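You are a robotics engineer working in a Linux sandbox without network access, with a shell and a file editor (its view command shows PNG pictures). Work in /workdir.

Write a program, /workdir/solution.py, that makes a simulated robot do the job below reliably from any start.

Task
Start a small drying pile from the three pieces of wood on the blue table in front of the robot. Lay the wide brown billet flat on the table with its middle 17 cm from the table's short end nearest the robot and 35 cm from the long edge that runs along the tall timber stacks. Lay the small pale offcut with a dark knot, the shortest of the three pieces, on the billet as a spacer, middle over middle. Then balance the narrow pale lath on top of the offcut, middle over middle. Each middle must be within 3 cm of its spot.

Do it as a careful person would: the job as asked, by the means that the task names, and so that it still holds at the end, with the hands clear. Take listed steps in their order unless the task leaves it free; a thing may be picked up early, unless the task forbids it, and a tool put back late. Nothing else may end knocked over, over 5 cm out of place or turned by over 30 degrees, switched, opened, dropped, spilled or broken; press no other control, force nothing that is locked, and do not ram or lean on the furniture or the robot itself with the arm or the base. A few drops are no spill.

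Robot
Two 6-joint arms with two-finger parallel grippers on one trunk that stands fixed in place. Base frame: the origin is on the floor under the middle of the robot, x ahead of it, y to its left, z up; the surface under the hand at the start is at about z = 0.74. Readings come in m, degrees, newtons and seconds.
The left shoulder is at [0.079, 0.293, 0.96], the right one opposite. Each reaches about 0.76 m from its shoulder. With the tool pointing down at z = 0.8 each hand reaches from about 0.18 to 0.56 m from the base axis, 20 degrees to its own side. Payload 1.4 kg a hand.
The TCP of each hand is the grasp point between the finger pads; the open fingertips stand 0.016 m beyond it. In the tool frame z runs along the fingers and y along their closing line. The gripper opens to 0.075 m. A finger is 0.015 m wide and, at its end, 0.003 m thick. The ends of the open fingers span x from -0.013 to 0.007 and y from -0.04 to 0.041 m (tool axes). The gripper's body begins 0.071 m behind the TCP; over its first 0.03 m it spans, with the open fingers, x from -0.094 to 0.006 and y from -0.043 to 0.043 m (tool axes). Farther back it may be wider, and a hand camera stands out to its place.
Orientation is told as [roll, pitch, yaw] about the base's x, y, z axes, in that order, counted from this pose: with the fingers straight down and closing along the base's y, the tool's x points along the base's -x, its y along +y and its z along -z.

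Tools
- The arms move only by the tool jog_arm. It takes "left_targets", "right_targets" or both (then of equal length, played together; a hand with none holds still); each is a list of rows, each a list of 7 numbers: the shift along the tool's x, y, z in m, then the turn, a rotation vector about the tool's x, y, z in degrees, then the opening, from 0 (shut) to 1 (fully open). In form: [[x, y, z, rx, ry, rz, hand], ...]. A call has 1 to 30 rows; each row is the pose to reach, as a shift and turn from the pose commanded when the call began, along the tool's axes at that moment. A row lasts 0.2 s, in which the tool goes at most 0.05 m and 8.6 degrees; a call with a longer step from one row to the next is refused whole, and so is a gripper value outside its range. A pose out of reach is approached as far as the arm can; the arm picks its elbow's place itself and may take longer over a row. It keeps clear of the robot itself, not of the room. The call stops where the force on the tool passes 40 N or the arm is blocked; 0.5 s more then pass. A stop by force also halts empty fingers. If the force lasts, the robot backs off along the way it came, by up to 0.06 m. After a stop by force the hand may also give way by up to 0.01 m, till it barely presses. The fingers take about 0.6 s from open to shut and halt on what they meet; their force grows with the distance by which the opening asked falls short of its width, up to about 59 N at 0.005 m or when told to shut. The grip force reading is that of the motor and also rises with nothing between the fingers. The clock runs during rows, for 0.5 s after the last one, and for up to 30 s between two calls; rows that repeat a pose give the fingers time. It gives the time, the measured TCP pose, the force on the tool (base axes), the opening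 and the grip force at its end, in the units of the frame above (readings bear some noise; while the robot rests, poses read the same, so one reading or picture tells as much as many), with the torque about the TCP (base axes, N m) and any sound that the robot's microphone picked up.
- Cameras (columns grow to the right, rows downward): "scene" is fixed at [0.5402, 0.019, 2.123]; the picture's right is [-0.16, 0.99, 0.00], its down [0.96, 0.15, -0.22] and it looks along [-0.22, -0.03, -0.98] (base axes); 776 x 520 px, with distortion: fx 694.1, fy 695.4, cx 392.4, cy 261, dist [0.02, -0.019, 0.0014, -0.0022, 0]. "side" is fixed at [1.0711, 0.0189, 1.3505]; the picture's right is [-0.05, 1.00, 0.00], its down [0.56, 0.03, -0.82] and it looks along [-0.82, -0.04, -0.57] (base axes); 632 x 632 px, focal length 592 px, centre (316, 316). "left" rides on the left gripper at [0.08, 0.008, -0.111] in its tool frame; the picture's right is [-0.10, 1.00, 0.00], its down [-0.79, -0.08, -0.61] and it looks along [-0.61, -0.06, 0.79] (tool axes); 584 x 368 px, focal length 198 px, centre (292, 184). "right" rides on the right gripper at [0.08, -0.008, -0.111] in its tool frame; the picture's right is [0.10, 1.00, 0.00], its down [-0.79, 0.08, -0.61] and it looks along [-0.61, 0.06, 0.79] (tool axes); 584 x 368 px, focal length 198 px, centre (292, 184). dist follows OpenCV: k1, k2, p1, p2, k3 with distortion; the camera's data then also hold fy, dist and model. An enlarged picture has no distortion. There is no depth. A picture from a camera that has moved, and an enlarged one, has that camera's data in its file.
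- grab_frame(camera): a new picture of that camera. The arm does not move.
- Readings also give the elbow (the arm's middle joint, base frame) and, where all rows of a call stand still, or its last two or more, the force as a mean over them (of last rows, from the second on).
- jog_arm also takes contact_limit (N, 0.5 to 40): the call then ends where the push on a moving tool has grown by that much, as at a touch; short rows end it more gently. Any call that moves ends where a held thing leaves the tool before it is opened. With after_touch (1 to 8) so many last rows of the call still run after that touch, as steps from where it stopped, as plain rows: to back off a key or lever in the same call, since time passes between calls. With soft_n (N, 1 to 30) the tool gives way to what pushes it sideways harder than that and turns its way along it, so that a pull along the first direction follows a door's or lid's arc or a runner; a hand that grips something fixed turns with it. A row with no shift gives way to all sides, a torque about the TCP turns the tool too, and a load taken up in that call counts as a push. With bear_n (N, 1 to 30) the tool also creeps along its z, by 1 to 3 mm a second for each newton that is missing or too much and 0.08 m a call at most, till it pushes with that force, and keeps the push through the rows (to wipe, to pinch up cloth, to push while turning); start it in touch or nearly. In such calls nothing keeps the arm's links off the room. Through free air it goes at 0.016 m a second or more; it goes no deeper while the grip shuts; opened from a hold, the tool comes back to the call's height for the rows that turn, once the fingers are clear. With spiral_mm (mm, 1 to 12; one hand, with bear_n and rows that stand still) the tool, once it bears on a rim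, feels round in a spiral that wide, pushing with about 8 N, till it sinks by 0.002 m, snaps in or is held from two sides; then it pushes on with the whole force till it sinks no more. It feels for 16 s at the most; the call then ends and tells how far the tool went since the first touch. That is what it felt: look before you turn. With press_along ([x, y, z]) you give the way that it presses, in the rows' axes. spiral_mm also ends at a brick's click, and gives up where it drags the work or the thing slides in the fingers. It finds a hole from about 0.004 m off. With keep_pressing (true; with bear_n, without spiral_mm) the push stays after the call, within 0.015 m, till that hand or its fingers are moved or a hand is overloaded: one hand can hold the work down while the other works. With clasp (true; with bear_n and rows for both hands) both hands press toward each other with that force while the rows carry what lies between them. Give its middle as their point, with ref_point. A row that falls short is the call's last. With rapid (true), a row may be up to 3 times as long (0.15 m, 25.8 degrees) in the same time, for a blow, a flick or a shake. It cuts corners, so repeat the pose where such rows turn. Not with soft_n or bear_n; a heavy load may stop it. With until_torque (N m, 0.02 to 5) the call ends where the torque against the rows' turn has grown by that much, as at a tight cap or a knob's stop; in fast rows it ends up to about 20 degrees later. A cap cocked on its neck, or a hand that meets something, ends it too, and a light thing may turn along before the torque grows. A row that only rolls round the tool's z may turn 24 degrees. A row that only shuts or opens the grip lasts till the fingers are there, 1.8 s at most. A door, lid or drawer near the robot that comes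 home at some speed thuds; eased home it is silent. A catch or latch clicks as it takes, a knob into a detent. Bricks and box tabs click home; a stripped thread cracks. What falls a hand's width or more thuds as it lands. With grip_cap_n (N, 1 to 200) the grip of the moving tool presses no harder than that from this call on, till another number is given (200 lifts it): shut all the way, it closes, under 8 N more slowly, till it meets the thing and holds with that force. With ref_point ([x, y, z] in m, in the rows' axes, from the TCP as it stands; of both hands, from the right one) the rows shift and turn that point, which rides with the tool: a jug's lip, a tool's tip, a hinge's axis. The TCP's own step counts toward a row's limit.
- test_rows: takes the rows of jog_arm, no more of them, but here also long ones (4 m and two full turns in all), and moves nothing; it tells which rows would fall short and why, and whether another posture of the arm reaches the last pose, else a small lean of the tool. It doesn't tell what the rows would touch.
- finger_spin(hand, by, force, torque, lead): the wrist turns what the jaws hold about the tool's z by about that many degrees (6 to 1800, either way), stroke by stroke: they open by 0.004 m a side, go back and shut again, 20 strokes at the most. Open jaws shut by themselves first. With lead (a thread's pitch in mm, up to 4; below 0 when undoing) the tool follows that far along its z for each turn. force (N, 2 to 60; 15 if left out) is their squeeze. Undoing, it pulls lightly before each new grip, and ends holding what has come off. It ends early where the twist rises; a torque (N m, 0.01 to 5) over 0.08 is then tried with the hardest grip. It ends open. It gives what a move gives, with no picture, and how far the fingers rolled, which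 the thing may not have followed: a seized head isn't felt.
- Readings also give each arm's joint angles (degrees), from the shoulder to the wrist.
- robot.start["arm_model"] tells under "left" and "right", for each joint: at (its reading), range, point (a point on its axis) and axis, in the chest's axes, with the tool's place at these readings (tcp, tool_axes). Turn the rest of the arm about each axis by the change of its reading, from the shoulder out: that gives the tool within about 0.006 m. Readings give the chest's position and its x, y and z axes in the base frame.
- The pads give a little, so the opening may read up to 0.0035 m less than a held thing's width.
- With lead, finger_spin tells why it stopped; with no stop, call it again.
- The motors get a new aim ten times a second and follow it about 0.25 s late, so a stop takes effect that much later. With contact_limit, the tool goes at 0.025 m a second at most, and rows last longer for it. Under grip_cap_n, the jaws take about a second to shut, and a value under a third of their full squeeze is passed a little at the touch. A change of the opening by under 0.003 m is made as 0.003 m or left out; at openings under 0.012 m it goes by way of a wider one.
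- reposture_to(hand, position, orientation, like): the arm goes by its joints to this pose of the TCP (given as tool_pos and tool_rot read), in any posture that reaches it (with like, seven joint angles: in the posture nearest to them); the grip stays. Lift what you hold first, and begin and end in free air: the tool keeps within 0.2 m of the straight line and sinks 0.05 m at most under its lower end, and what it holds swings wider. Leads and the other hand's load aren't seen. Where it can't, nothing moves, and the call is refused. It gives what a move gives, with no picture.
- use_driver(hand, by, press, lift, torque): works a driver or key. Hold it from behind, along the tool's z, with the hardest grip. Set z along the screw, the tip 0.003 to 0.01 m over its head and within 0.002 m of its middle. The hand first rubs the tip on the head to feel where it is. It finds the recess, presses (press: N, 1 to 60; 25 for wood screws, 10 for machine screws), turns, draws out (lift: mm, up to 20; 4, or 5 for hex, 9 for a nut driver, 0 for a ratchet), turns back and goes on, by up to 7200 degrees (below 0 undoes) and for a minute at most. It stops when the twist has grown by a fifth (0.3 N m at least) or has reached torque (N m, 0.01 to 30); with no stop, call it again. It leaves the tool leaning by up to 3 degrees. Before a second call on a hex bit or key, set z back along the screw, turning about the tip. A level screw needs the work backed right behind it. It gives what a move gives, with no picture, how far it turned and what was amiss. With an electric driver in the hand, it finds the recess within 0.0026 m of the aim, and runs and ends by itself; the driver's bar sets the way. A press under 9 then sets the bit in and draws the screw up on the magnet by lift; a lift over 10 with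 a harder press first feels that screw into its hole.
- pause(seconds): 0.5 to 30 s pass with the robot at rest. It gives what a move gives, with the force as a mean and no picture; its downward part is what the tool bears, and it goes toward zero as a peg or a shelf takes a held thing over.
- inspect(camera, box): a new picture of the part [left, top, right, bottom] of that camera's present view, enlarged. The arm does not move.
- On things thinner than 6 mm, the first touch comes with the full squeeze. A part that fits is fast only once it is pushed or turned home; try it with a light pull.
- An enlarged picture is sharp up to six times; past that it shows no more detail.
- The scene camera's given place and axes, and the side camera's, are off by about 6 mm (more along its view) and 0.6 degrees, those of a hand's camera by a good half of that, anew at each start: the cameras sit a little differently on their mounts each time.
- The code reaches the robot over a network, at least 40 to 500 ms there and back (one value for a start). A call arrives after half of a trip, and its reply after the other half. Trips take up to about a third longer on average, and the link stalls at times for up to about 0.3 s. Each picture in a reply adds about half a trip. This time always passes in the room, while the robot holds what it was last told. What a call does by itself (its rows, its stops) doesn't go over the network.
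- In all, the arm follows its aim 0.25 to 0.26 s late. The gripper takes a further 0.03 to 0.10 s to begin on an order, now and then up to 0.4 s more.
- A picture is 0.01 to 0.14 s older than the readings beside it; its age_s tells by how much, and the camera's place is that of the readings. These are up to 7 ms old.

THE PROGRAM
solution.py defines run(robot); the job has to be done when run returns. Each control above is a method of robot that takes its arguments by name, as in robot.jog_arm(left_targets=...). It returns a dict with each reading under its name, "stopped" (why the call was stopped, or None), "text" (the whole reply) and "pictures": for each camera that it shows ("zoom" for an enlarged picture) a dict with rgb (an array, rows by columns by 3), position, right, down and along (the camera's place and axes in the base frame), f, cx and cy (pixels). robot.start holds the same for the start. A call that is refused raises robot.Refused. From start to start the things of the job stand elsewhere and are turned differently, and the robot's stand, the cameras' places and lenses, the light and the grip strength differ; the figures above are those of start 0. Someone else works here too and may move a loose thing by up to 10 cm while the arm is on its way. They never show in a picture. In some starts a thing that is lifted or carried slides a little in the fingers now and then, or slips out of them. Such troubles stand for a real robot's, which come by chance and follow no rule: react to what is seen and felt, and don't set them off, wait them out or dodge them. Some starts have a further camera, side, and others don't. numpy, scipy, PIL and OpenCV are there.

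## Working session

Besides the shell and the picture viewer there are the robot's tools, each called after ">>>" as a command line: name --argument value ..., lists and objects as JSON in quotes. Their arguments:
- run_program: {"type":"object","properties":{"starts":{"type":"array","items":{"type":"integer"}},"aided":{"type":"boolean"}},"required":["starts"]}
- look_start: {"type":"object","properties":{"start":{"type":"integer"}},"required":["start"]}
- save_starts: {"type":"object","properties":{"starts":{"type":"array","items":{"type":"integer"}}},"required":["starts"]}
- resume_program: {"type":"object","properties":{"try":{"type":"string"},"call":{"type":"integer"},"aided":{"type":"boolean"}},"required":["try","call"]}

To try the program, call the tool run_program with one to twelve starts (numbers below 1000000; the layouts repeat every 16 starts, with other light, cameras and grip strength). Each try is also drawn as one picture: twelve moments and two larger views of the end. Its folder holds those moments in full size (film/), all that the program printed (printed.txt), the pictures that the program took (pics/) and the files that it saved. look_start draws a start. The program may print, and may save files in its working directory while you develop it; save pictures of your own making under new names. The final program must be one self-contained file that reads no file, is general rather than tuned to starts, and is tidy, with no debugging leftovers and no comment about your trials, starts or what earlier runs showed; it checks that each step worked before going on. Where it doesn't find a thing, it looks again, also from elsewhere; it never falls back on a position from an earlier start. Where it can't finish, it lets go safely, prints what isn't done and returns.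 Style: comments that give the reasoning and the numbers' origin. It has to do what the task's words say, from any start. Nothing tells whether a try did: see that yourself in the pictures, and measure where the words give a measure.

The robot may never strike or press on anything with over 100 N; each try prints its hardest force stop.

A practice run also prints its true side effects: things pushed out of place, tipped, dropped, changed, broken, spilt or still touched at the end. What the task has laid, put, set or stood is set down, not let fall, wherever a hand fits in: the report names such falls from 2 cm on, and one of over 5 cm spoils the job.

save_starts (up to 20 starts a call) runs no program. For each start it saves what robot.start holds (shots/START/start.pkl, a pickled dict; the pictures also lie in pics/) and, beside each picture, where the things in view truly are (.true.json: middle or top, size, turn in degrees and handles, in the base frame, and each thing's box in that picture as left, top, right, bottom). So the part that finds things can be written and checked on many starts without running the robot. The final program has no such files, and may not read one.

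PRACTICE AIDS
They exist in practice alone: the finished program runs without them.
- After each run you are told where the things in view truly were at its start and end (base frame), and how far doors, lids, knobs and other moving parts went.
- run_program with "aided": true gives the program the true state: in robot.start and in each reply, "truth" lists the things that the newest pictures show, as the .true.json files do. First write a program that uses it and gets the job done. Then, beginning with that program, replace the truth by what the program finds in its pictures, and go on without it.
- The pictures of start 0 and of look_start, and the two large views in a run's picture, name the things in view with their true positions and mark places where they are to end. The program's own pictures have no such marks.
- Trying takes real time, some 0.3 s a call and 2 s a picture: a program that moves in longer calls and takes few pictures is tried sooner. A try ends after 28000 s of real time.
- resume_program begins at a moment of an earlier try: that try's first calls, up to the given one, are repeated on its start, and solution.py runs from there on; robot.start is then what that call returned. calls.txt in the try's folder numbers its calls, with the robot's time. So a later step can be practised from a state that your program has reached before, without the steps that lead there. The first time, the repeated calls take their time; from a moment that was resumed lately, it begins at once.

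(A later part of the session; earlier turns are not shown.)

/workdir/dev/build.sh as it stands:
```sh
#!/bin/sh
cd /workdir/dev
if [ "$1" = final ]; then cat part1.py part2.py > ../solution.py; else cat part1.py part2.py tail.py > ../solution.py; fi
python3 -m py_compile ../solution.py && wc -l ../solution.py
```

>>> run_program --starts '[41009,41025,41010,41026,41012,41013,41015,41016,41018,41034,41021,41037]'

```text
start 41009: the program ran to its end; ended at 198 s after 150 calls; force stops 0; side effects: none; picture: runs/045_start41009/film.png
truly, at the start (base frame, m): wide wooden billet middle [0.311, 0.023, 0.749], turned 180.0 degrees; far table top top [0.32, -0.08, 0.74], turned 90.0 degrees; wooden offcut middle [0.464, 0.176, 0.751], turned 90.0 degrees; short pale lath middle [0.456, -0.27, 0.751], turned 90.0 degrees
truly, at the end (base frame, m): wide wooden billet middle [0.327, -0.076, 0.749], turned 145.0 degrees; far table top top [0.32, -0.08, 0.74], turned 90.0 degrees; wooden offcut middle [0.327, -0.077, 0.77], turned 55.0 degrees; short pale lath middle [0.329, -0.073, 0.792], turned 145.0 degrees
carry billet right 0 0 0; carry offcut left 0 0 -10; carry lath right 0 0 0; The pile stands.
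clock 197.8

start 41025: the program ran to its end; ended at 225 s after 145 calls; force stops 0; side effects: none; picture: runs/045_start41025/film.png
truly, at the start (base frame, m): wide wooden billet middle [0.311, 0.023, 0.749], turned 180.0 degrees; far table top top [0.32, -0.08, 0.74], turned 90.0 degrees; wooden offcut middle [0.464, 0.176, 0.751], turned 90.0 degrees; short pale lath middle [0.456, -0.27, 0.751], turned 90.0 degrees
truly, at the end (base frame, m): wide wooden billet middle [0.325, -0.077, 0.749], turned -40.0 degrees; far table top top [0.32, -0.08, 0.74], turned 90.0 degrees; wooden offcut middle [0.325, -0.079, 0.77], turned 50.0 degrees; short pale lath middle [0.324, -0.078, 0.792], turned 140.0 degrees
carry billet left 0 180 -18; carry offcut left 0 0 -10; carry lath right 0 0 0; The pile stands.
clock 224.6

start 41010: the program ran to its end; ended at 197 s after 149 calls; force stops 0; side effects: none; picture: runs/045_start41010/film.png
truly, at the start (base frame, m): wide wooden billet middle [0.271, -0.037, 0.749], turned -180.0 degrees; far table top top [0.37, -0.03, 0.74], turned 90.0 degrees; wooden offcut middle [0.341, 0.233, 0.751], turned 90.0 degrees; short pale lath middle [0.429, -0.297, 0.751], turned 90.0 degrees
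truly, at the end (base frame, m): wide wooden billet middle [0.371, -0.027, 0.749], turned 160.0 degrees; far table top top [0.37, -0.03, 0.74], turned 90.0 degrees; wooden offcut middle [0.369, -0.028, 0.77], turned 70.0 degrees; short pale lath middle [0.37, -0.027, 0.792], turned 160.0 degrees
carry billet left 0 180 0; carry offcut left 0 0 0; carry lath right 0 0 0; The pile stands.
clock 196.3

start 41026: the program ran to its end; ended at 178 s after 146 calls; force stops 0; side effects: none; picture: runs/045_start41026/film.png
truly, at the start (base frame, m): wide wooden billet middle [0.271, -0.037, 0.749], turned -180.0 degrees; far table top top [0.37, -0.03, 0.74], turned 90.0 degrees; wooden offcut middle [0.341, 0.233, 0.751], turned 90.0 degrees; short pale lath middle [0.429, -0.297, 0.751], turned 90.0 degrees
truly, at the end (base frame, m): wide wooden billet middle [0.372, -0.023, 0.749], turned 155.0 degrees; far table top top [0.37, -0.03, 0.74], turned 90.0 degrees; wooden offcut middle [0.372, -0.022, 0.77], turned 65.0 degrees; short pale lath middle [0.371, -0.023, 0.792], turned 155.0 degrees
carry billet right 0 0 0; carry offcut left 0 0 0; carry lath right 0 0 0; The pile stands.
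clock 178.0

start 41012: the program ran to its end; ended at 188 s after 154 calls; force stops 0; side effects: none; picture: runs/045_start41012/film.png
truly, at the start (base frame, m): wide wooden billet middle [0.357, 0.035, 0.749], turned 180.0 degrees; far table top top [0.42, -0.03, 0.74], turned 90.0 degrees; wooden offcut middle [0.471, 0.266, 0.751], turned 90.0 degrees; short pale lath middle [0.538, -0.29, 0.751], turned 90.0 degrees
truly, at the end (base frame, m): wide wooden billet middle [0.421, -0.026, 0.749], turned 180.0 degrees; far table top top [0.42, -0.03, 0.74], turned 90.0 degrees; wooden offcut middle [0.427, -0.033, 0.77], turned 90.0 degrees; short pale lath middle [0.426, -0.037, 0.792], turned 179.0 degrees
carry billet right 0 0 0; carry offcut left 0 0 -18; carry lath right 0 0 -10; The pile stands.
clock 188.1

start 41013: the program ran to its end; ended at 207 s after 150 calls; force stops 0; side effects: none; picture: runs/045_start41013/film.png
truly, at the start (base frame, m): wide wooden billet middle [0.368, -0.003, 0.749], turned 180.0 degrees; far table top top [0.42, -0.08, 0.74], turned 90.0 degrees; wooden offcut middle [0.478, 0.229, 0.751], turned 90.0 degrees; short pale lath middle [0.527, -0.365, 0.751], turned 90.0 degrees
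truly, at the end (base frame, m): wide wooden billet middle [0.423, -0.075, 0.749], turned -180.0 degrees; far table top top [0.42, -0.08, 0.74], turned 90.0 degrees; wooden offcut middle [0.427, -0.074, 0.77], turned 89.0 degrees; short pale lath middle [0.429, -0.074, 0.792], turned -180.0 degrees
carry billet right 0 0 0; carry offcut left 0 0 -25; carry lath right 0 0 -10; The pile stands.
clock 206.9

start 41015: the program ran to its end; ended at 179 s after 149 calls; force stops 0; side effects: none; picture: runs/045_start41015/film.png
truly, at the start (base frame, m): wide wooden billet middle [0.268, -0.035, 0.749], turned 180.0 degrees; far table top top [0.37, -0.08, 0.74], turned 90.0 degrees; wooden offcut middle [0.347, 0.237, 0.751], turned 90.0 degrees; short pale lath middle [0.515, -0.356, 0.751], turned 90.0 degrees
truly, at the end (base frame, m): wide wooden billet middle [0.371, -0.074, 0.749], turned -180.0 degrees; far table top top [0.37, -0.08, 0.74], turned 90.0 degrees; wooden offcut middle [0.375, -0.081, 0.77], turned 90.0 degrees; short pale lath middle [0.373, -0.079, 0.792], turned -180.0 degrees
carry billet right 0 0 0; carry offcut left 0 0 -18; carry lath right 0 0 -10; The pile stands.
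clock 179.2

start 41016: the program ran to its end; ended at 279 s after 195 calls; force stops 0; side effects: none; picture: runs/045_start41016/film.png
truly, at the start (base frame, m): wide wooden billet middle [0.405, -0.008, 0.749], turned 180.0 degrees; far table top top [0.37, -0.08, 0.74], turned 90.0 degrees; wooden offcut middle [0.52, 0.179, 0.751], turned 90.0 degrees; short pale lath middle [0.69, -0.29, 0.751], turned 90.0 degrees
truly, at the end (base frame, m): wide wooden billet middle [0.367, -0.08, 0.749], turned -180.0 degrees; far table top top [0.37, -0.08, 0.74], turned 90.0 degrees; wooden offcut middle [0.368, -0.082, 0.77], turned 90.0 degrees; short pale lath middle [0.368, -0.08, 0.792], turned 179.0 degrees
carry billet right 0 0 0; carry offcut left 0 0 -10; carry lath right -0.2 0 -25; carry lath right 0 0 0; The pile stands.
clock 278.7

start 41018: the program ran to its end; ended at 205 s after 160 calls; force stops 0; side effects: none; picture: runs/045_start41018/film.png
truly, at the start (base frame, m): wide wooden billet middle [0.34, 0.1, 0.749], turned 180.0 degrees; far table top top [0.47, 0.02, 0.74], turned 90.0 degrees; wooden offcut middle [0.463, 0.282, 0.751], turned 90.0 degrees; short pale lath middle [0.609, -0.277, 0.751], turned 90.0 degrees
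truly, at the end (base frame, m): wide wooden billet middle [0.474, 0.023, 0.749], turned -155.0 degrees; far table top top [0.47, 0.02, 0.74], turned 90.0 degrees; wooden offcut middle [0.481, 0.019, 0.77], turned 115.0 degrees; short pale lath middle [0.479, 0.018, 0.792], turned -170.0 degrees
carry billet left 0 180 -18; carry offcut left 0 0 -18; carry lath right 0 0 -25; The pile stands.
clock 205.0

start 41034: the program ran to its end; ended at 213 s after 154 calls; force stops 0; side effects: none; picture: runs/045_start41034/film.png
truly, at the start (base frame, m): wide wooden billet middle [0.34, 0.1, 0.749], turned -180.0 degrees; far table top top [0.47, 0.02, 0.74], turned 90.0 degrees; wooden offcut middle [0.463, 0.282, 0.751], turned 90.0 degrees; short pale lath middle [0.609, -0.277, 0.751], turned 90.0 degrees
truly, at the end (base frame, m): wide wooden billet middle [0.471, 0.027, 0.749], turned 145.0 degrees; far table top top [0.47, 0.02, 0.74], turned 90.0 degrees; wooden offcut middle [0.473, 0.026, 0.77], turned 55.0 degrees; short pale lath middle [0.478, 0.033, 0.792], turned 146.0 degrees
carry billet left 0 180 0; carry offcut left 0 0 -18; carry lath right 0 0 -25; The pile stands.
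clock 212.1

start 41021: the program ran to its end; ended at 180 s after 151 calls; force stops 0; side effects: none; picture: runs/045_start41021/film.png
truly, at the start (base frame, m): wide wooden billet middle [0.317, -0.018, 0.749], turned 180.0 degrees; far table top top [0.42, -0.03, 0.74], turned 90.0 degrees; wooden offcut middle [0.425, 0.264, 0.751], turned 90.0 degrees; short pale lath middle [0.569, -0.161, 0.751], turned 90.0 degrees
truly, at the end (base frame, m): wide wooden billet middle [0.42, -0.03, 0.749], turned 140.0 degrees; far table top top [0.42, -0.03, 0.74], turned 90.0 degrees; wooden offcut middle [0.424, -0.036, 0.77], turned 50.0 degrees; short pale lath middle [0.425, -0.036, 0.792], turned 140.0 degrees
carry billet right 0 0 0; carry offcut left 0 0 -18; carry lath right 0 0 -18; The pile stands.
clock 179.4

start 41037: the program ran to its end; ended at 188 s after 147 calls; force stops 0; side effects: none; picture: runs/045_start41037/film.png
truly, at the start (base frame, m): wide wooden billet middle [0.317, -0.018, 0.749], turned 180.0 degrees; far table top top [0.42, -0.03, 0.74], turned 90.0 degrees; wooden offcut middle [0.425, 0.264, 0.751], turned 90.0 degrees; short pale lath middle [0.569, -0.161, 0.751], turned 90.0 degrees
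truly, at the end (base frame, m): wide wooden billet middle [0.421, -0.022, 0.749], turned 140.0 degrees; far table top top [0.42, -0.03, 0.74], turned 90.0 degrees; wooden offcut middle [0.421, -0.027, 0.77], turned 50.0 degrees; short pale lath middle [0.422, -0.024, 0.792], turned 139.0 degrees
carry billet right 0 0 0; carry offcut left 0 0 -18; carry lath right 0 0 -25; The pile stands.
clock 187.6
```

```bash
cd /workdir/dev; sh build.sh final; cd ..; diff runs/036_start40000/solution.py solution.py; awk 'length>100' solution.py; grep -nE "\bopen\(|pickle|truth|sleep" solution.py; tail -5 solution.py; md5sum solution.py; ls runs | grep -c start420
```

```text
1391 ../solution.py
349d348
<         self.hidden = {side for side in self.edges if not self.shows(side)}
355,356c354,362
<         """Seek those of the edges that the first view did not show, from 15 cm inside them."""
<         for side in self.hidden.intersection(sides):
---
>         """Seek edges in a further view, from 15 cm inside them.
> 
>         This adds those that have not shown yet.  And since a piece that spans a view of
>         the table passes for its edge, one that is 2 cm farther out wins.  It takes all
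>         the pieces to tie a hand's view to the one from above; while any is missing, an
>         edge only widens the search for it and still counts as not shown.
>         """
>         paint, tied = Paint(view, bodies_of(pieces)), len(pieces) == len(SIZES)
>         for side in sides:
358,361c364,367
<             pose = self.middle @ frame(yaw=self.HEADINGS[side]) @ frame((inside, 0, 0))
<             edge = Paint(view, bodies_of(pieces)).edge(pose)
<             if edge.contrast > max(self.edges[side].contrast, self.CLEAR):
<                 self.edges[side] = Rim(edge.contrast, inside + edge.distance)
---
>             edge = paint.edge(self.middle @ frame(yaw=self.HEADINGS[side]) @ frame((inside, 0, 0)))
>             farther = edge.distance - 0.15 > 0.02
>             if edge.contrast > self.CLEAR and (farther or (tied and not self.shows(side))):
>                 self.edges[side] = Rim(edge.contrast if tied else 0, inside + edge.distance)
922a929,930
>         # Taken up but not set down since.  One that fell is laid anew wherever it landed.
>         self.unlaid = set()
941c949
<             if not (is_level(pose) and apart(pose, base) < tolerance
---
>             if not (name not in self.unlaid and is_level(pose) and apart(pose, base) < tolerance
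1117c1125
< ROUNDS = 16  # three moves do the job; the rest are for making room and for mishaps
---
> ROUNDS = 20  # three moves do the job; the rest are for making room and for mishaps
1194c1202
<         found, or for a different view after two fruitless surveys.
---
>         found, and for a change after every two fruitless surveys.
1196c1204
<         along = self.failed_surveys >= 2 or not self.table.shows(arm.side)
---
>         along = self.failed_surveys // 2 % 2 or not self.table.shows(arm.side)
1219c1227
<         # their drift, and the table's near end if the plate hides it from above.
---
>         # their drift, and the table's near end if it does not show from above.
1264a1273
>         self.planner.unlaid.add(name)
1276a1286
>         self.planner.unlaid.remove(arm.load)
1374c1384
<                 if self.failed_surveys == 4:  # each hand has looked twice from both its places
---
>                 if self.failed_surveys == 8:  # the hands have been round their places twice


def run(robot):
    undone = Job(robot).run()
    print(f"Not done: laying the {', the '.join(undone)}." if undone else "The pile stands.")
8bea3c01705144c765526e3f995228fa  solution.py
0
```

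>>> run_program --starts '[42000,42001,42002,42003,42004,42005,42006,42007,42008,42009,42010,42011]'

```text
start 42000: the program ran to its end; ended at 250 s after 169 calls; force stops 0; side effects: none; picture: runs/046_start42000/film.png
truly, at the start (base frame, m): wide wooden billet middle [0.228, 0.066, 0.749], turned -180.0 degrees; far table top top [0.37, -0.03, 0.74], turned 90.0 degrees; wooden offcut middle [0.412, 0.29, 0.751], turned 90.0 degrees; short pale lath middle [0.44, -0.293, 0.751], turned 90.0 degrees
truly, at the end (base frame, m): wide wooden billet middle [0.377, -0.023, 0.749], turned 175.0 degrees; far table top top [0.37, -0.03, 0.74], turned 90.0 degrees; wooden offcut middle [0.378, -0.03, 0.77], turned 85.0 degrees; short pale lath middle [0.378, -0.029, 0.792], turned 175.0 degrees
The pile stands.

start 42001: the program ran to its end; ended at 190 s after 150 calls; force stops 0; side effects: none; picture: runs/046_start42001/film.png
truly, at the start (base frame, m): wide wooden billet middle [0.311, 0.023, 0.749], turned 180.0 degrees; far table top top [0.32, -0.08, 0.74], turned 90.0 degrees; wooden offcut middle [0.464, 0.176, 0.751], turned 90.0 degrees; short pale lath middle [0.456, -0.27, 0.751], turned 90.0 degrees
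truly, at the end (base frame, m): wide wooden billet middle [0.326, -0.076, 0.749], turned 145.0 degrees; far table top top [0.32, -0.08, 0.74], turned 90.0 degrees; wooden offcut middle [0.327, -0.078, 0.77], turned 55.0 degrees; short pale lath middle [0.325, -0.077, 0.792], turned 145.0 degrees
The pile stands.

start 42002: the program ran to its end; ended at 206 s after 144 calls; force stops 0; side effects: none; picture: runs/046_start42002/film.png
truly, at the start (base frame, m): wide wooden billet middle [0.271, -0.037, 0.749], turned -180.0 degrees; far table top top [0.37, -0.03, 0.74], turned 90.0 degrees; wooden offcut middle [0.341, 0.233, 0.751], turned 90.0 degrees; short pale lath middle [0.429, -0.297, 0.751], turned 90.0 degrees
truly, at the end (base frame, m): wide wooden billet middle [0.373, -0.025, 0.749], turned 155.0 degrees; far table top top [0.37, -0.03, 0.74], turned 90.0 degrees; wooden offcut middle [0.373, -0.025, 0.77], turned 65.0 degrees; short pale lath middle [0.371, -0.022, 0.792], turned 155.0 degrees
The pile stands.

start 42003: the program ran to its end; ended at 337 s after 219 calls; force stops 0; side effects: none; picture: runs/046_start42003/film.png
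truly, at the start (base frame, m): wide wooden billet middle [0.235, -0.136, 0.749], turned 180.0 degrees; far table top top [0.37, -0.13, 0.74], turned 90.0 degrees; wooden offcut middle [0.261, 0.174, 0.751], turned 90.0 degrees; short pale lath middle [0.467, -0.302, 0.751], turned 90.0 degrees
truly, at the end (base frame, m): wide wooden billet middle [0.374, -0.119, 0.749], turned -180.0 degrees; far table top top [0.37, -0.13, 0.74], turned 90.0 degrees; wooden offcut middle [0.377, -0.121, 0.77], turned -75.0 degrees; short pale lath middle [0.376, -0.114, 0.792], turned 0.0 degrees
The pile stands.

start 42004: the program ran to its end; ended at 185 s after 152 calls; force stops 0; side effects: none; picture: runs/046_start42004/film.png
truly, at the start (base frame, m): wide wooden billet middle [0.357, 0.035, 0.749], turned 180.0 degrees; far table top top [0.42, -0.03, 0.74], turned 90.0 degrees; wooden offcut middle [0.471, 0.266, 0.751], turned 90.0 degrees; short pale lath middle [0.538, -0.29, 0.751], turned 90.0 degrees
truly, at the end (base frame, m): wide wooden billet middle [0.42, -0.025, 0.749], turned 180.0 degrees; far table top top [0.42, -0.03, 0.74], turned 90.0 degrees; wooden offcut middle [0.422, -0.033, 0.77], turned 89.0 degrees; short pale lath middle [0.424, -0.035, 0.792], turned 180.0 degrees
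The pile stands.

start 42005: the program ran to its end; ended at 188 s after 152 calls; force stops 0; side effects: none; picture: runs/046_start42005/film.png
truly, at the start (base frame, m): wide wooden billet middle [0.368, -0.003, 0.749], turned 180.0 degrees; far table top top [0.42, -0.08, 0.74], turned 90.0 degrees; wooden offcut middle [0.478, 0.229, 0.751], turned 90.0 degrees; short pale lath middle [0.527, -0.365, 0.751], turned 90.0 degrees
truly, at the end (base frame, m): wide wooden billet middle [0.423, -0.076, 0.749], turned 179.0 degrees; far table top top [0.42, -0.08, 0.74], turned 90.0 degrees; wooden offcut middle [0.426, -0.077, 0.77], turned 89.0 degrees; short pale lath middle [0.422, -0.075, 0.792], turned 179.0 degrees
The pile stands.

start 42006: the program ran to its end; ended at 232 s after 146 calls; force stops 0; side effects: none; picture: runs/046_start42006/film.png
truly, at the start (base frame, m): wide wooden billet middle [0.248, -0.122, 0.749], turned -180.0 degrees; far table top top [0.37, -0.13, 0.74], turned 90.0 degrees; wooden offcut middle [0.313, 0.162, 0.751], turned 90.0 degrees; short pale lath middle [0.437, -0.423, 0.751], turned 90.0 degrees
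truly, at the end (base frame, m): wide wooden billet middle [0.368, -0.121, 0.749], turned 180.0 degrees; far table top top [0.37, -0.13, 0.74], turned 90.0 degrees; wooden offcut middle [0.366, -0.12, 0.77], turned 60.0 degrees; short pale lath middle [0.366, -0.117, 0.792], turned 180.0 degrees
The pile stands.

start 42007: the program ran to its end; ended at 184 s after 149 calls; force stops 0; side effects: none; picture: runs/046_start42007/film.png
truly, at the start (base frame, m): wide wooden billet middle [0.268, -0.035, 0.749], turned 180.0 degrees; far table top top [0.37, -0.08, 0.74], turned 90.0 degrees; wooden offcut middle [0.347, 0.237, 0.751], turned 90.0 degrees; short pale lath middle [0.515, -0.356, 0.751], turned 90.0 degrees
truly, at the end (base frame, m): wide wooden billet middle [0.376, -0.07, 0.749], turned 180.0 degrees; far table top top [0.37, -0.08, 0.74], turned 90.0 degrees; wooden offcut middle [0.379, -0.077, 0.77], turned 90.0 degrees; short pale lath middle [0.377, -0.078, 0.792], turned 179.0 degrees
The pile stands.

start 42008: the program ran to its end; ended at 240 s after 196 calls; force stops 0; side effects: none; picture: runs/046_start42008/film.png
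truly, at the start (base frame, m): wide wooden billet middle [0.405, -0.008, 0.749], turned 180.0 degrees; far table top top [0.37, -0.08, 0.74], turned 90.0 degrees; wooden offcut middle [0.52, 0.179, 0.751], turned 90.0 degrees; short pale lath middle [0.69, -0.29, 0.751], turned 90.0 degrees
truly, at the end (base frame, m): wide wooden billet middle [0.37, -0.083, 0.749], turned 179.0 degrees; far table top top [0.37, -0.08, 0.74], turned 90.0 degrees; wooden offcut middle [0.374, -0.086, 0.77], turned 90.0 degrees; short pale lath middle [0.374, -0.083, 0.792], turned -180.0 degrees
The pile stands.

start 42009: the program ran to its end; ended at 208 s after 162 calls; force stops 0; side effects: none; picture: runs/046_start42009/film.png
truly, at the start (base frame, m): wide wooden billet middle [0.186, -0.086, 0.749], turned 180.0 degrees; far table top top [0.32, -0.08, 0.74], turned 90.0 degrees; wooden offcut middle [0.332, 0.193, 0.751], turned 90.0 degrees; short pale lath middle [0.346, -0.366, 0.751], turned 90.0 degrees
truly, at the end (base frame, m): wide wooden billet middle [0.32, -0.076, 0.749], turned -160.0 degrees; far table top top [0.32, -0.08, 0.74], turned 90.0 degrees; wooden offcut middle [0.323, -0.074, 0.77], turned 109.0 degrees; short pale lath middle [0.325, -0.072, 0.792], turned -161.0 degrees
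The pile stands.

start 42010: the program ran to its end; ended at 198 s after 151 calls; force stops 0; side effects: none; picture: runs/046_start42010/film.png
truly, at the start (base frame, m): wide wooden billet middle [0.34, 0.1, 0.749], turned 180.0 degrees; far table top top [0.47, 0.02, 0.74], turned 90.0 degrees; wooden offcut middle [0.463, 0.282, 0.751], turned 90.0 degrees; short pale lath middle [0.609, -0.277, 0.751], turned 90.0 degrees
truly, at the end (base frame, m): wide wooden billet middle [0.475, 0.031, 0.749], turned 145.0 degrees; far table top top [0.47, 0.02, 0.74], turned 90.0 degrees; wooden offcut middle [0.477, 0.032, 0.77], turned 55.0 degrees; short pale lath middle [0.482, 0.035, 0.792], turned 146.0 degrees
The pile stands.

start 42011: the program ran to its end; ended at 285 s after 169 calls; force stops 0; side effects: none; picture: runs/046_start42011/film.png
truly, at the start (base frame, m): wide wooden billet middle [0.241, 0.027, 0.749], turned 180.0 degrees; far table top top [0.37, -0.08, 0.74], turned 90.0 degrees; wooden offcut middle [0.456, 0.238, 0.751], turned 90.0 degrees; short pale lath middle [0.505, -0.358, 0.751], turned 90.0 degrees
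truly, at the end (base frame, m): wide wooden billet middle [0.372, -0.073, 0.749], turned 180.0 degrees; far table top top [0.37, -0.08, 0.74], turned 90.0 degrees; wooden offcut middle [0.373, -0.078, 0.77], turned 89.0 degrees; short pale lath middle [0.371, -0.072, 0.792], turned 180.0 degrees
The pile stands.
```

>>> run_program --starts '[42012,42013,42014,42015,42016,42017,42018,42019,42020,42021,42022,42023]'

```text
start 42012: the program ran to its end; ended at 228 s after 143 calls; force stops 0; side effects: none; picture: runs/047_start42012/film.png
truly, at the start (base frame, m): wide wooden billet middle [0.261, -0.041, 0.749], turned 180.0 degrees; far table top top [0.37, -0.08, 0.74], turned 90.0 degrees; wooden offcut middle [0.294, 0.219, 0.751], turned 90.0 degrees; short pale lath middle [0.444, -0.393, 0.751], turned 90.0 degrees
truly, at the end (base frame, m): wide wooden billet middle [0.372, -0.076, 0.749], turned 180.0 degrees; far table top top [0.37, -0.08, 0.74], turned 90.0 degrees; wooden offcut middle [0.371, -0.078, 0.77], turned 104.0 degrees; short pale lath middle [0.371, -0.079, 0.792], turned -179.0 degrees
The pile stands.

start 42013: the program ran to its end; ended at 209 s after 146 calls; force stops 0; side effects: none; picture: runs/047_start42013/film.png
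truly, at the start (base frame, m): wide wooden billet middle [0.317, -0.018, 0.749], turned 180.0 degrees; far table top top [0.42, -0.03, 0.74], turned 90.0 degrees; wooden offcut middle [0.425, 0.264, 0.751], turned 90.0 degrees; short pale lath middle [0.569, -0.161, 0.751], turned 90.0 degrees
truly, at the end (base frame, m): wide wooden billet middle [0.422, -0.019, 0.749], turned 140.0 degrees; far table top top [0.42, -0.03, 0.74], turned 90.0 degrees; wooden offcut middle [0.421, -0.024, 0.77], turned 50.0 degrees; short pale lath middle [0.423, -0.022, 0.792], turned 140.0 degrees
The pile stands.

start 42014: the program ran to its end; ended at 297 s after 166 calls; force stops 0; side effects: none; picture: runs/047_start42014/film.png
truly, at the start (base frame, m): wide wooden billet middle [0.241, -0.055, 0.749], turned 180.0 degrees; far table top top [0.37, -0.08, 0.74], turned 90.0 degrees; wooden offcut middle [0.341, 0.24, 0.751], turned 90.0 degrees; short pale lath middle [0.509, -0.394, 0.751], turned 90.0 degrees
truly, at the end (base frame, m): wide wooden billet middle [0.371, -0.067, 0.749], turned 180.0 degrees; far table top top [0.37, -0.08, 0.74], turned 90.0 degrees; wooden offcut middle [0.372, -0.068, 0.77], turned 89.0 degrees; short pale lath middle [0.372, -0.065, 0.792], turned 179.0 degrees
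The pile stands.

start 42015: the program ran to its end; ended at 232 s after 170 calls; force stops 0; side effects: none; picture: runs/047_start42015/film.png
truly, at the start (base frame, m): wide wooden billet middle [0.235, -0.031, 0.749], turned 180.0 degrees; far table top top [0.37, -0.08, 0.74], turned 90.0 degrees; wooden offcut middle [0.433, 0.197, 0.751], turned 90.0 degrees; short pale lath middle [0.518, -0.247, 0.751], turned 90.0 degrees
truly, at the end (base frame, m): wide wooden billet middle [0.373, -0.075, 0.749], turned 150.0 degrees; far table top top [0.37, -0.08, 0.74], turned 90.0 degrees; wooden offcut middle [0.373, -0.077, 0.77], turned 60.0 degrees; short pale lath middle [0.373, -0.079, 0.792], turned 150.0 degrees
The pile stands.

start 42016: the program ran to its end; ended at 268 s after 171 calls; force stops 0; side effects: none; picture: runs/047_start42016/film.png
truly, at the start (base frame, m): wide wooden billet middle [0.228, 0.066, 0.749], turned -180.0 degrees; far table top top [0.37, -0.03, 0.74], turned 90.0 degrees; wooden offcut middle [0.412, 0.29, 0.751], turned 90.0 degrees; short pale lath middle [0.44, -0.293, 0.751], turned 90.0 degrees
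truly, at the end (base frame, m): wide wooden billet middle [0.375, -0.024, 0.749], turned 175.0 degrees; wooden offcut middle [0.376, -0.031, 0.77], turned 85.0 degrees; short pale lath middle [0.376, -0.032, 0.792], turned 175.0 degrees
The pile stands.

start 42017: the program ran to its end; ended at 232 s after 154 calls; force stops 0; side effects: none; picture: runs/047_start42017/film.png
truly, at the start (base frame, m): wide wooden billet middle [0.311, 0.023, 0.749], turned 180.0 degrees; far table top top [0.32, -0.08, 0.74], turned 90.0 degrees; wooden offcut middle [0.464, 0.176, 0.751], turned 90.0 degrees; short pale lath middle [0.456, -0.27, 0.751], turned 90.0 degrees
truly, at the end (base frame, m): wide wooden billet middle [0.328, -0.072, 0.749], turned 144.0 degrees; far table top top [0.32, -0.08, 0.74], turned 90.0 degrees; wooden offcut middle [0.325, -0.074, 0.77], turned 54.0 degrees; short pale lath middle [0.324, -0.074, 0.792], turned 144.0 degrees
The pile stands.

start 42018: the program ran to its end; ended at 195 s after 140 calls; force stops 0; side effects: none; picture: runs/047_start42018/film.png
truly, at the start (base frame, m): wide wooden billet middle [0.271, -0.037, 0.749], turned 180.0 degrees; far table top top [0.37, -0.03, 0.74], turned 90.0 degrees; wooden offcut middle [0.341, 0.233, 0.751], turned 90.0 degrees; short pale lath middle [0.429, -0.297, 0.751], turned 90.0 degrees
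truly, at the end (base frame, m): wide wooden billet middle [0.373, -0.027, 0.749], turned 155.0 degrees; far table top top [0.37, -0.03, 0.74], turned 90.0 degrees; wooden offcut middle [0.375, -0.028, 0.77], turned 65.0 degrees; short pale lath middle [0.375, -0.027, 0.792], turned 154.0 degrees
The pile stands.

start 42019: the program ran to its end; ended at 303 s after 204 calls; force stops 0; side effects: none; picture: runs/047_start42019/film.png
truly, at the start (base frame, m): wide wooden billet middle [0.235, -0.136, 0.749], turned 180.0 degrees; far table top top [0.37, -0.13, 0.74], turned 90.0 degrees; wooden offcut middle [0.261, 0.174, 0.751], turned 90.0 degrees; short pale lath middle [0.467, -0.302, 0.751], turned 90.0 degrees
truly, at the end (base frame, m): wide wooden billet middle [0.37, -0.126, 0.749], turned 180.0 degrees; far table top top [0.37, -0.13, 0.74], turned 90.0 degrees; wooden offcut middle [0.37, -0.129, 0.77], turned 150.0 degrees; short pale lath middle [0.369, -0.127, 0.792], turned -1.0 degrees
The pile stands.

start 42020: the program ran to its end; ended at 211 s after 150 calls; force stops 0; side effects: none; picture: runs/047_start42020/film.png
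truly, at the start (base frame, m): wide wooden billet middle [0.357, 0.035, 0.749], turned 180.0 degrees; far table top top [0.42, -0.03, 0.74], turned 90.0 degrees; wooden offcut middle [0.471, 0.266, 0.751], turned 90.0 degrees; short pale lath middle [0.538, -0.29, 0.751], turned 90.0 degrees
truly, at the end (base frame, m): wide wooden billet middle [0.425, -0.023, 0.749], turned 179.0 degrees; far table top top [0.42, -0.03, 0.74], turned 90.0 degrees; wooden offcut middle [0.428, -0.032, 0.77], turned 90.0 degrees; short pale lath middle [0.431, -0.035, 0.792], turned 179.0 degrees
The pile stands.

start 42021: the program ran to its end; ended at 223 s after 151 calls; force stops 0; side effects: none; picture: runs/047_start42021/film.png
truly, at the start (base frame, m): wide wooden billet middle [0.368, -0.003, 0.749], turned 180.0 degrees; far table top top [0.42, -0.08, 0.74], turned 90.0 degrees; wooden offcut middle [0.478, 0.229, 0.751], turned 90.0 degrees; short pale lath middle [0.527, -0.365, 0.751], turned 90.0 degrees
truly, at the end (base frame, m): wide wooden billet middle [0.419, -0.074, 0.749], turned 180.0 degrees; far table top top [0.42, -0.08, 0.74], turned 90.0 degrees; wooden offcut middle [0.422, -0.074, 0.77], turned 89.0 degrees; short pale lath middle [0.419, -0.072, 0.792], turned 180.0 degrees
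The pile stands.

start 42022: the program ran to its end; ended at 187 s after 148 calls; force stops 0; side effects: none; picture: runs/047_start42022/film.png
truly, at the start (base frame, m): wide wooden billet middle [0.248, -0.122, 0.749], turned 180.0 degrees; far table top top [0.37, -0.13, 0.74], turned 90.0 degrees; wooden offcut middle [0.313, 0.162, 0.751], turned 90.0 degrees; short pale lath middle [0.437, -0.423, 0.751], turned 90.0 degrees
truly, at the end (base frame, m): wide wooden billet middle [0.372, -0.127, 0.749], turned 180.0 degrees; far table top top [0.37, -0.13, 0.74], turned 90.0 degrees; wooden offcut middle [0.374, -0.129, 0.77], turned 60.0 degrees; short pale lath middle [0.371, -0.131, 0.792], turned 180.0 degrees
The pile stands.

start 42023: the program ran to its end; ended at 207 s after 144 calls; force stops 0; side effects: none; picture: runs/047_start42023/film.png
truly, at the start (base frame, m): wide wooden billet middle [0.268, -0.035, 0.749], turned 180.0 degrees; far table top top [0.37, -0.08, 0.74], turned 90.0 degrees; wooden offcut middle [0.347, 0.237, 0.751], turned 90.0 degrees; short pale lath middle [0.515, -0.356, 0.751], turned 90.0 degrees
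truly, at the end (base frame, m): wide wooden billet middle [0.371, -0.074, 0.749], turned 180.0 degrees; far table top top [0.37, -0.08, 0.74], turned 90.0 degrees; wooden offcut middle [0.373, -0.081, 0.77], turned 89.0 degrees; short pale lath middle [0.37, -0.08, 0.792], turned 179.0 degrees
The pile stands.
```

```bash
cd /workdir && md5sum solution.py && wc -l solution.py && python3 -m py_compile solution.py && ls runs | tail -5 && ls runs/047_start42023 && grep -nE "open\(|truth|pickle|imwrite|np\.load|start [0-9]" solution.py
```

```text
8bea3c01705144c765526e3f995228fa  solution.py
1391 solution.py
047_start42019
047_start42020
047_start42021
047_start42022
047_start42023
calls.txt
film
film.png
pics
printed.txt
solution.py
```

View /workdir/runs/047_start42023/film.png

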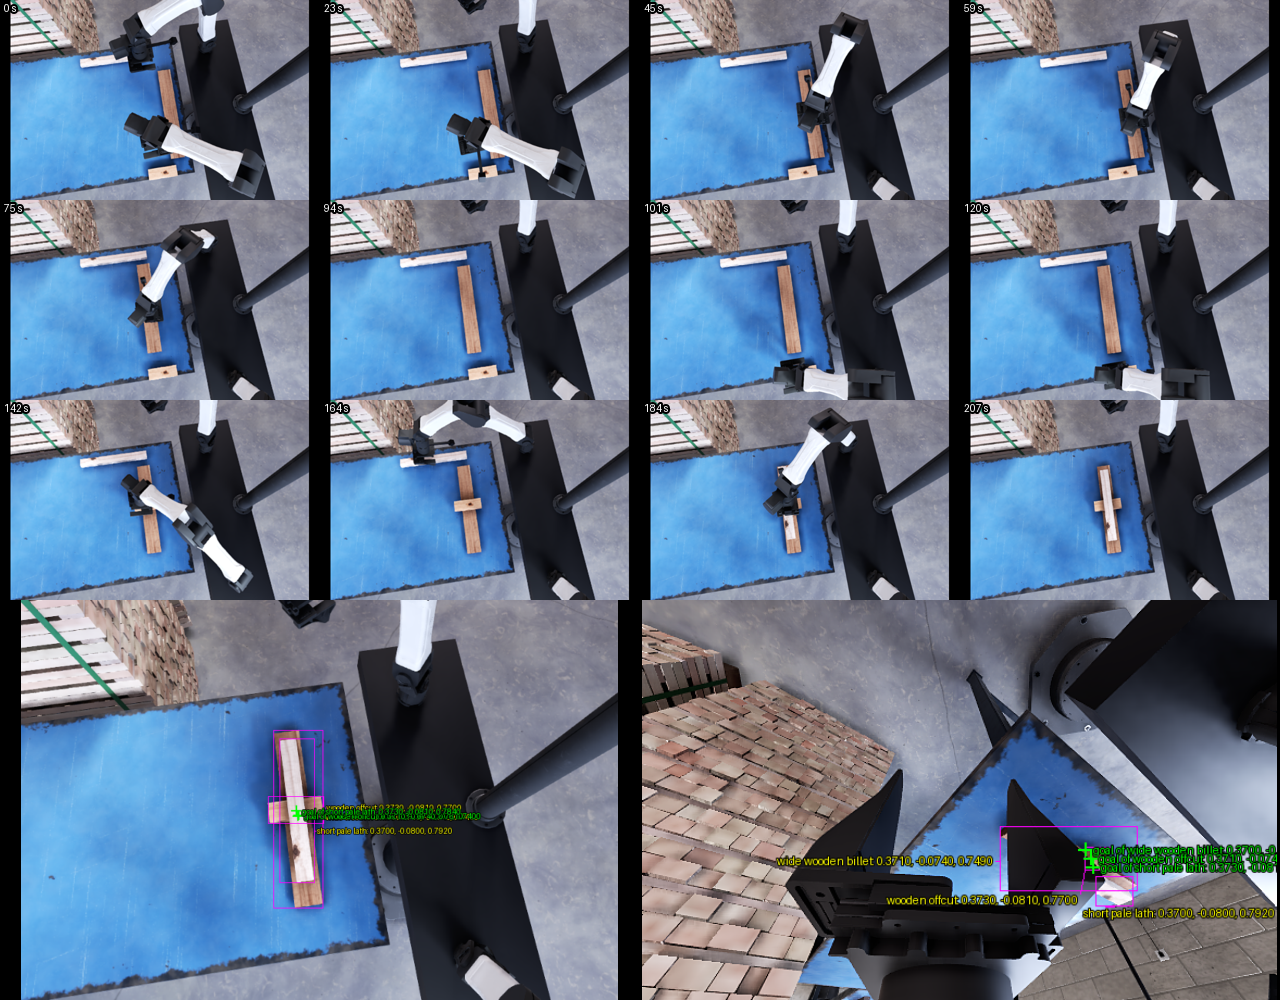

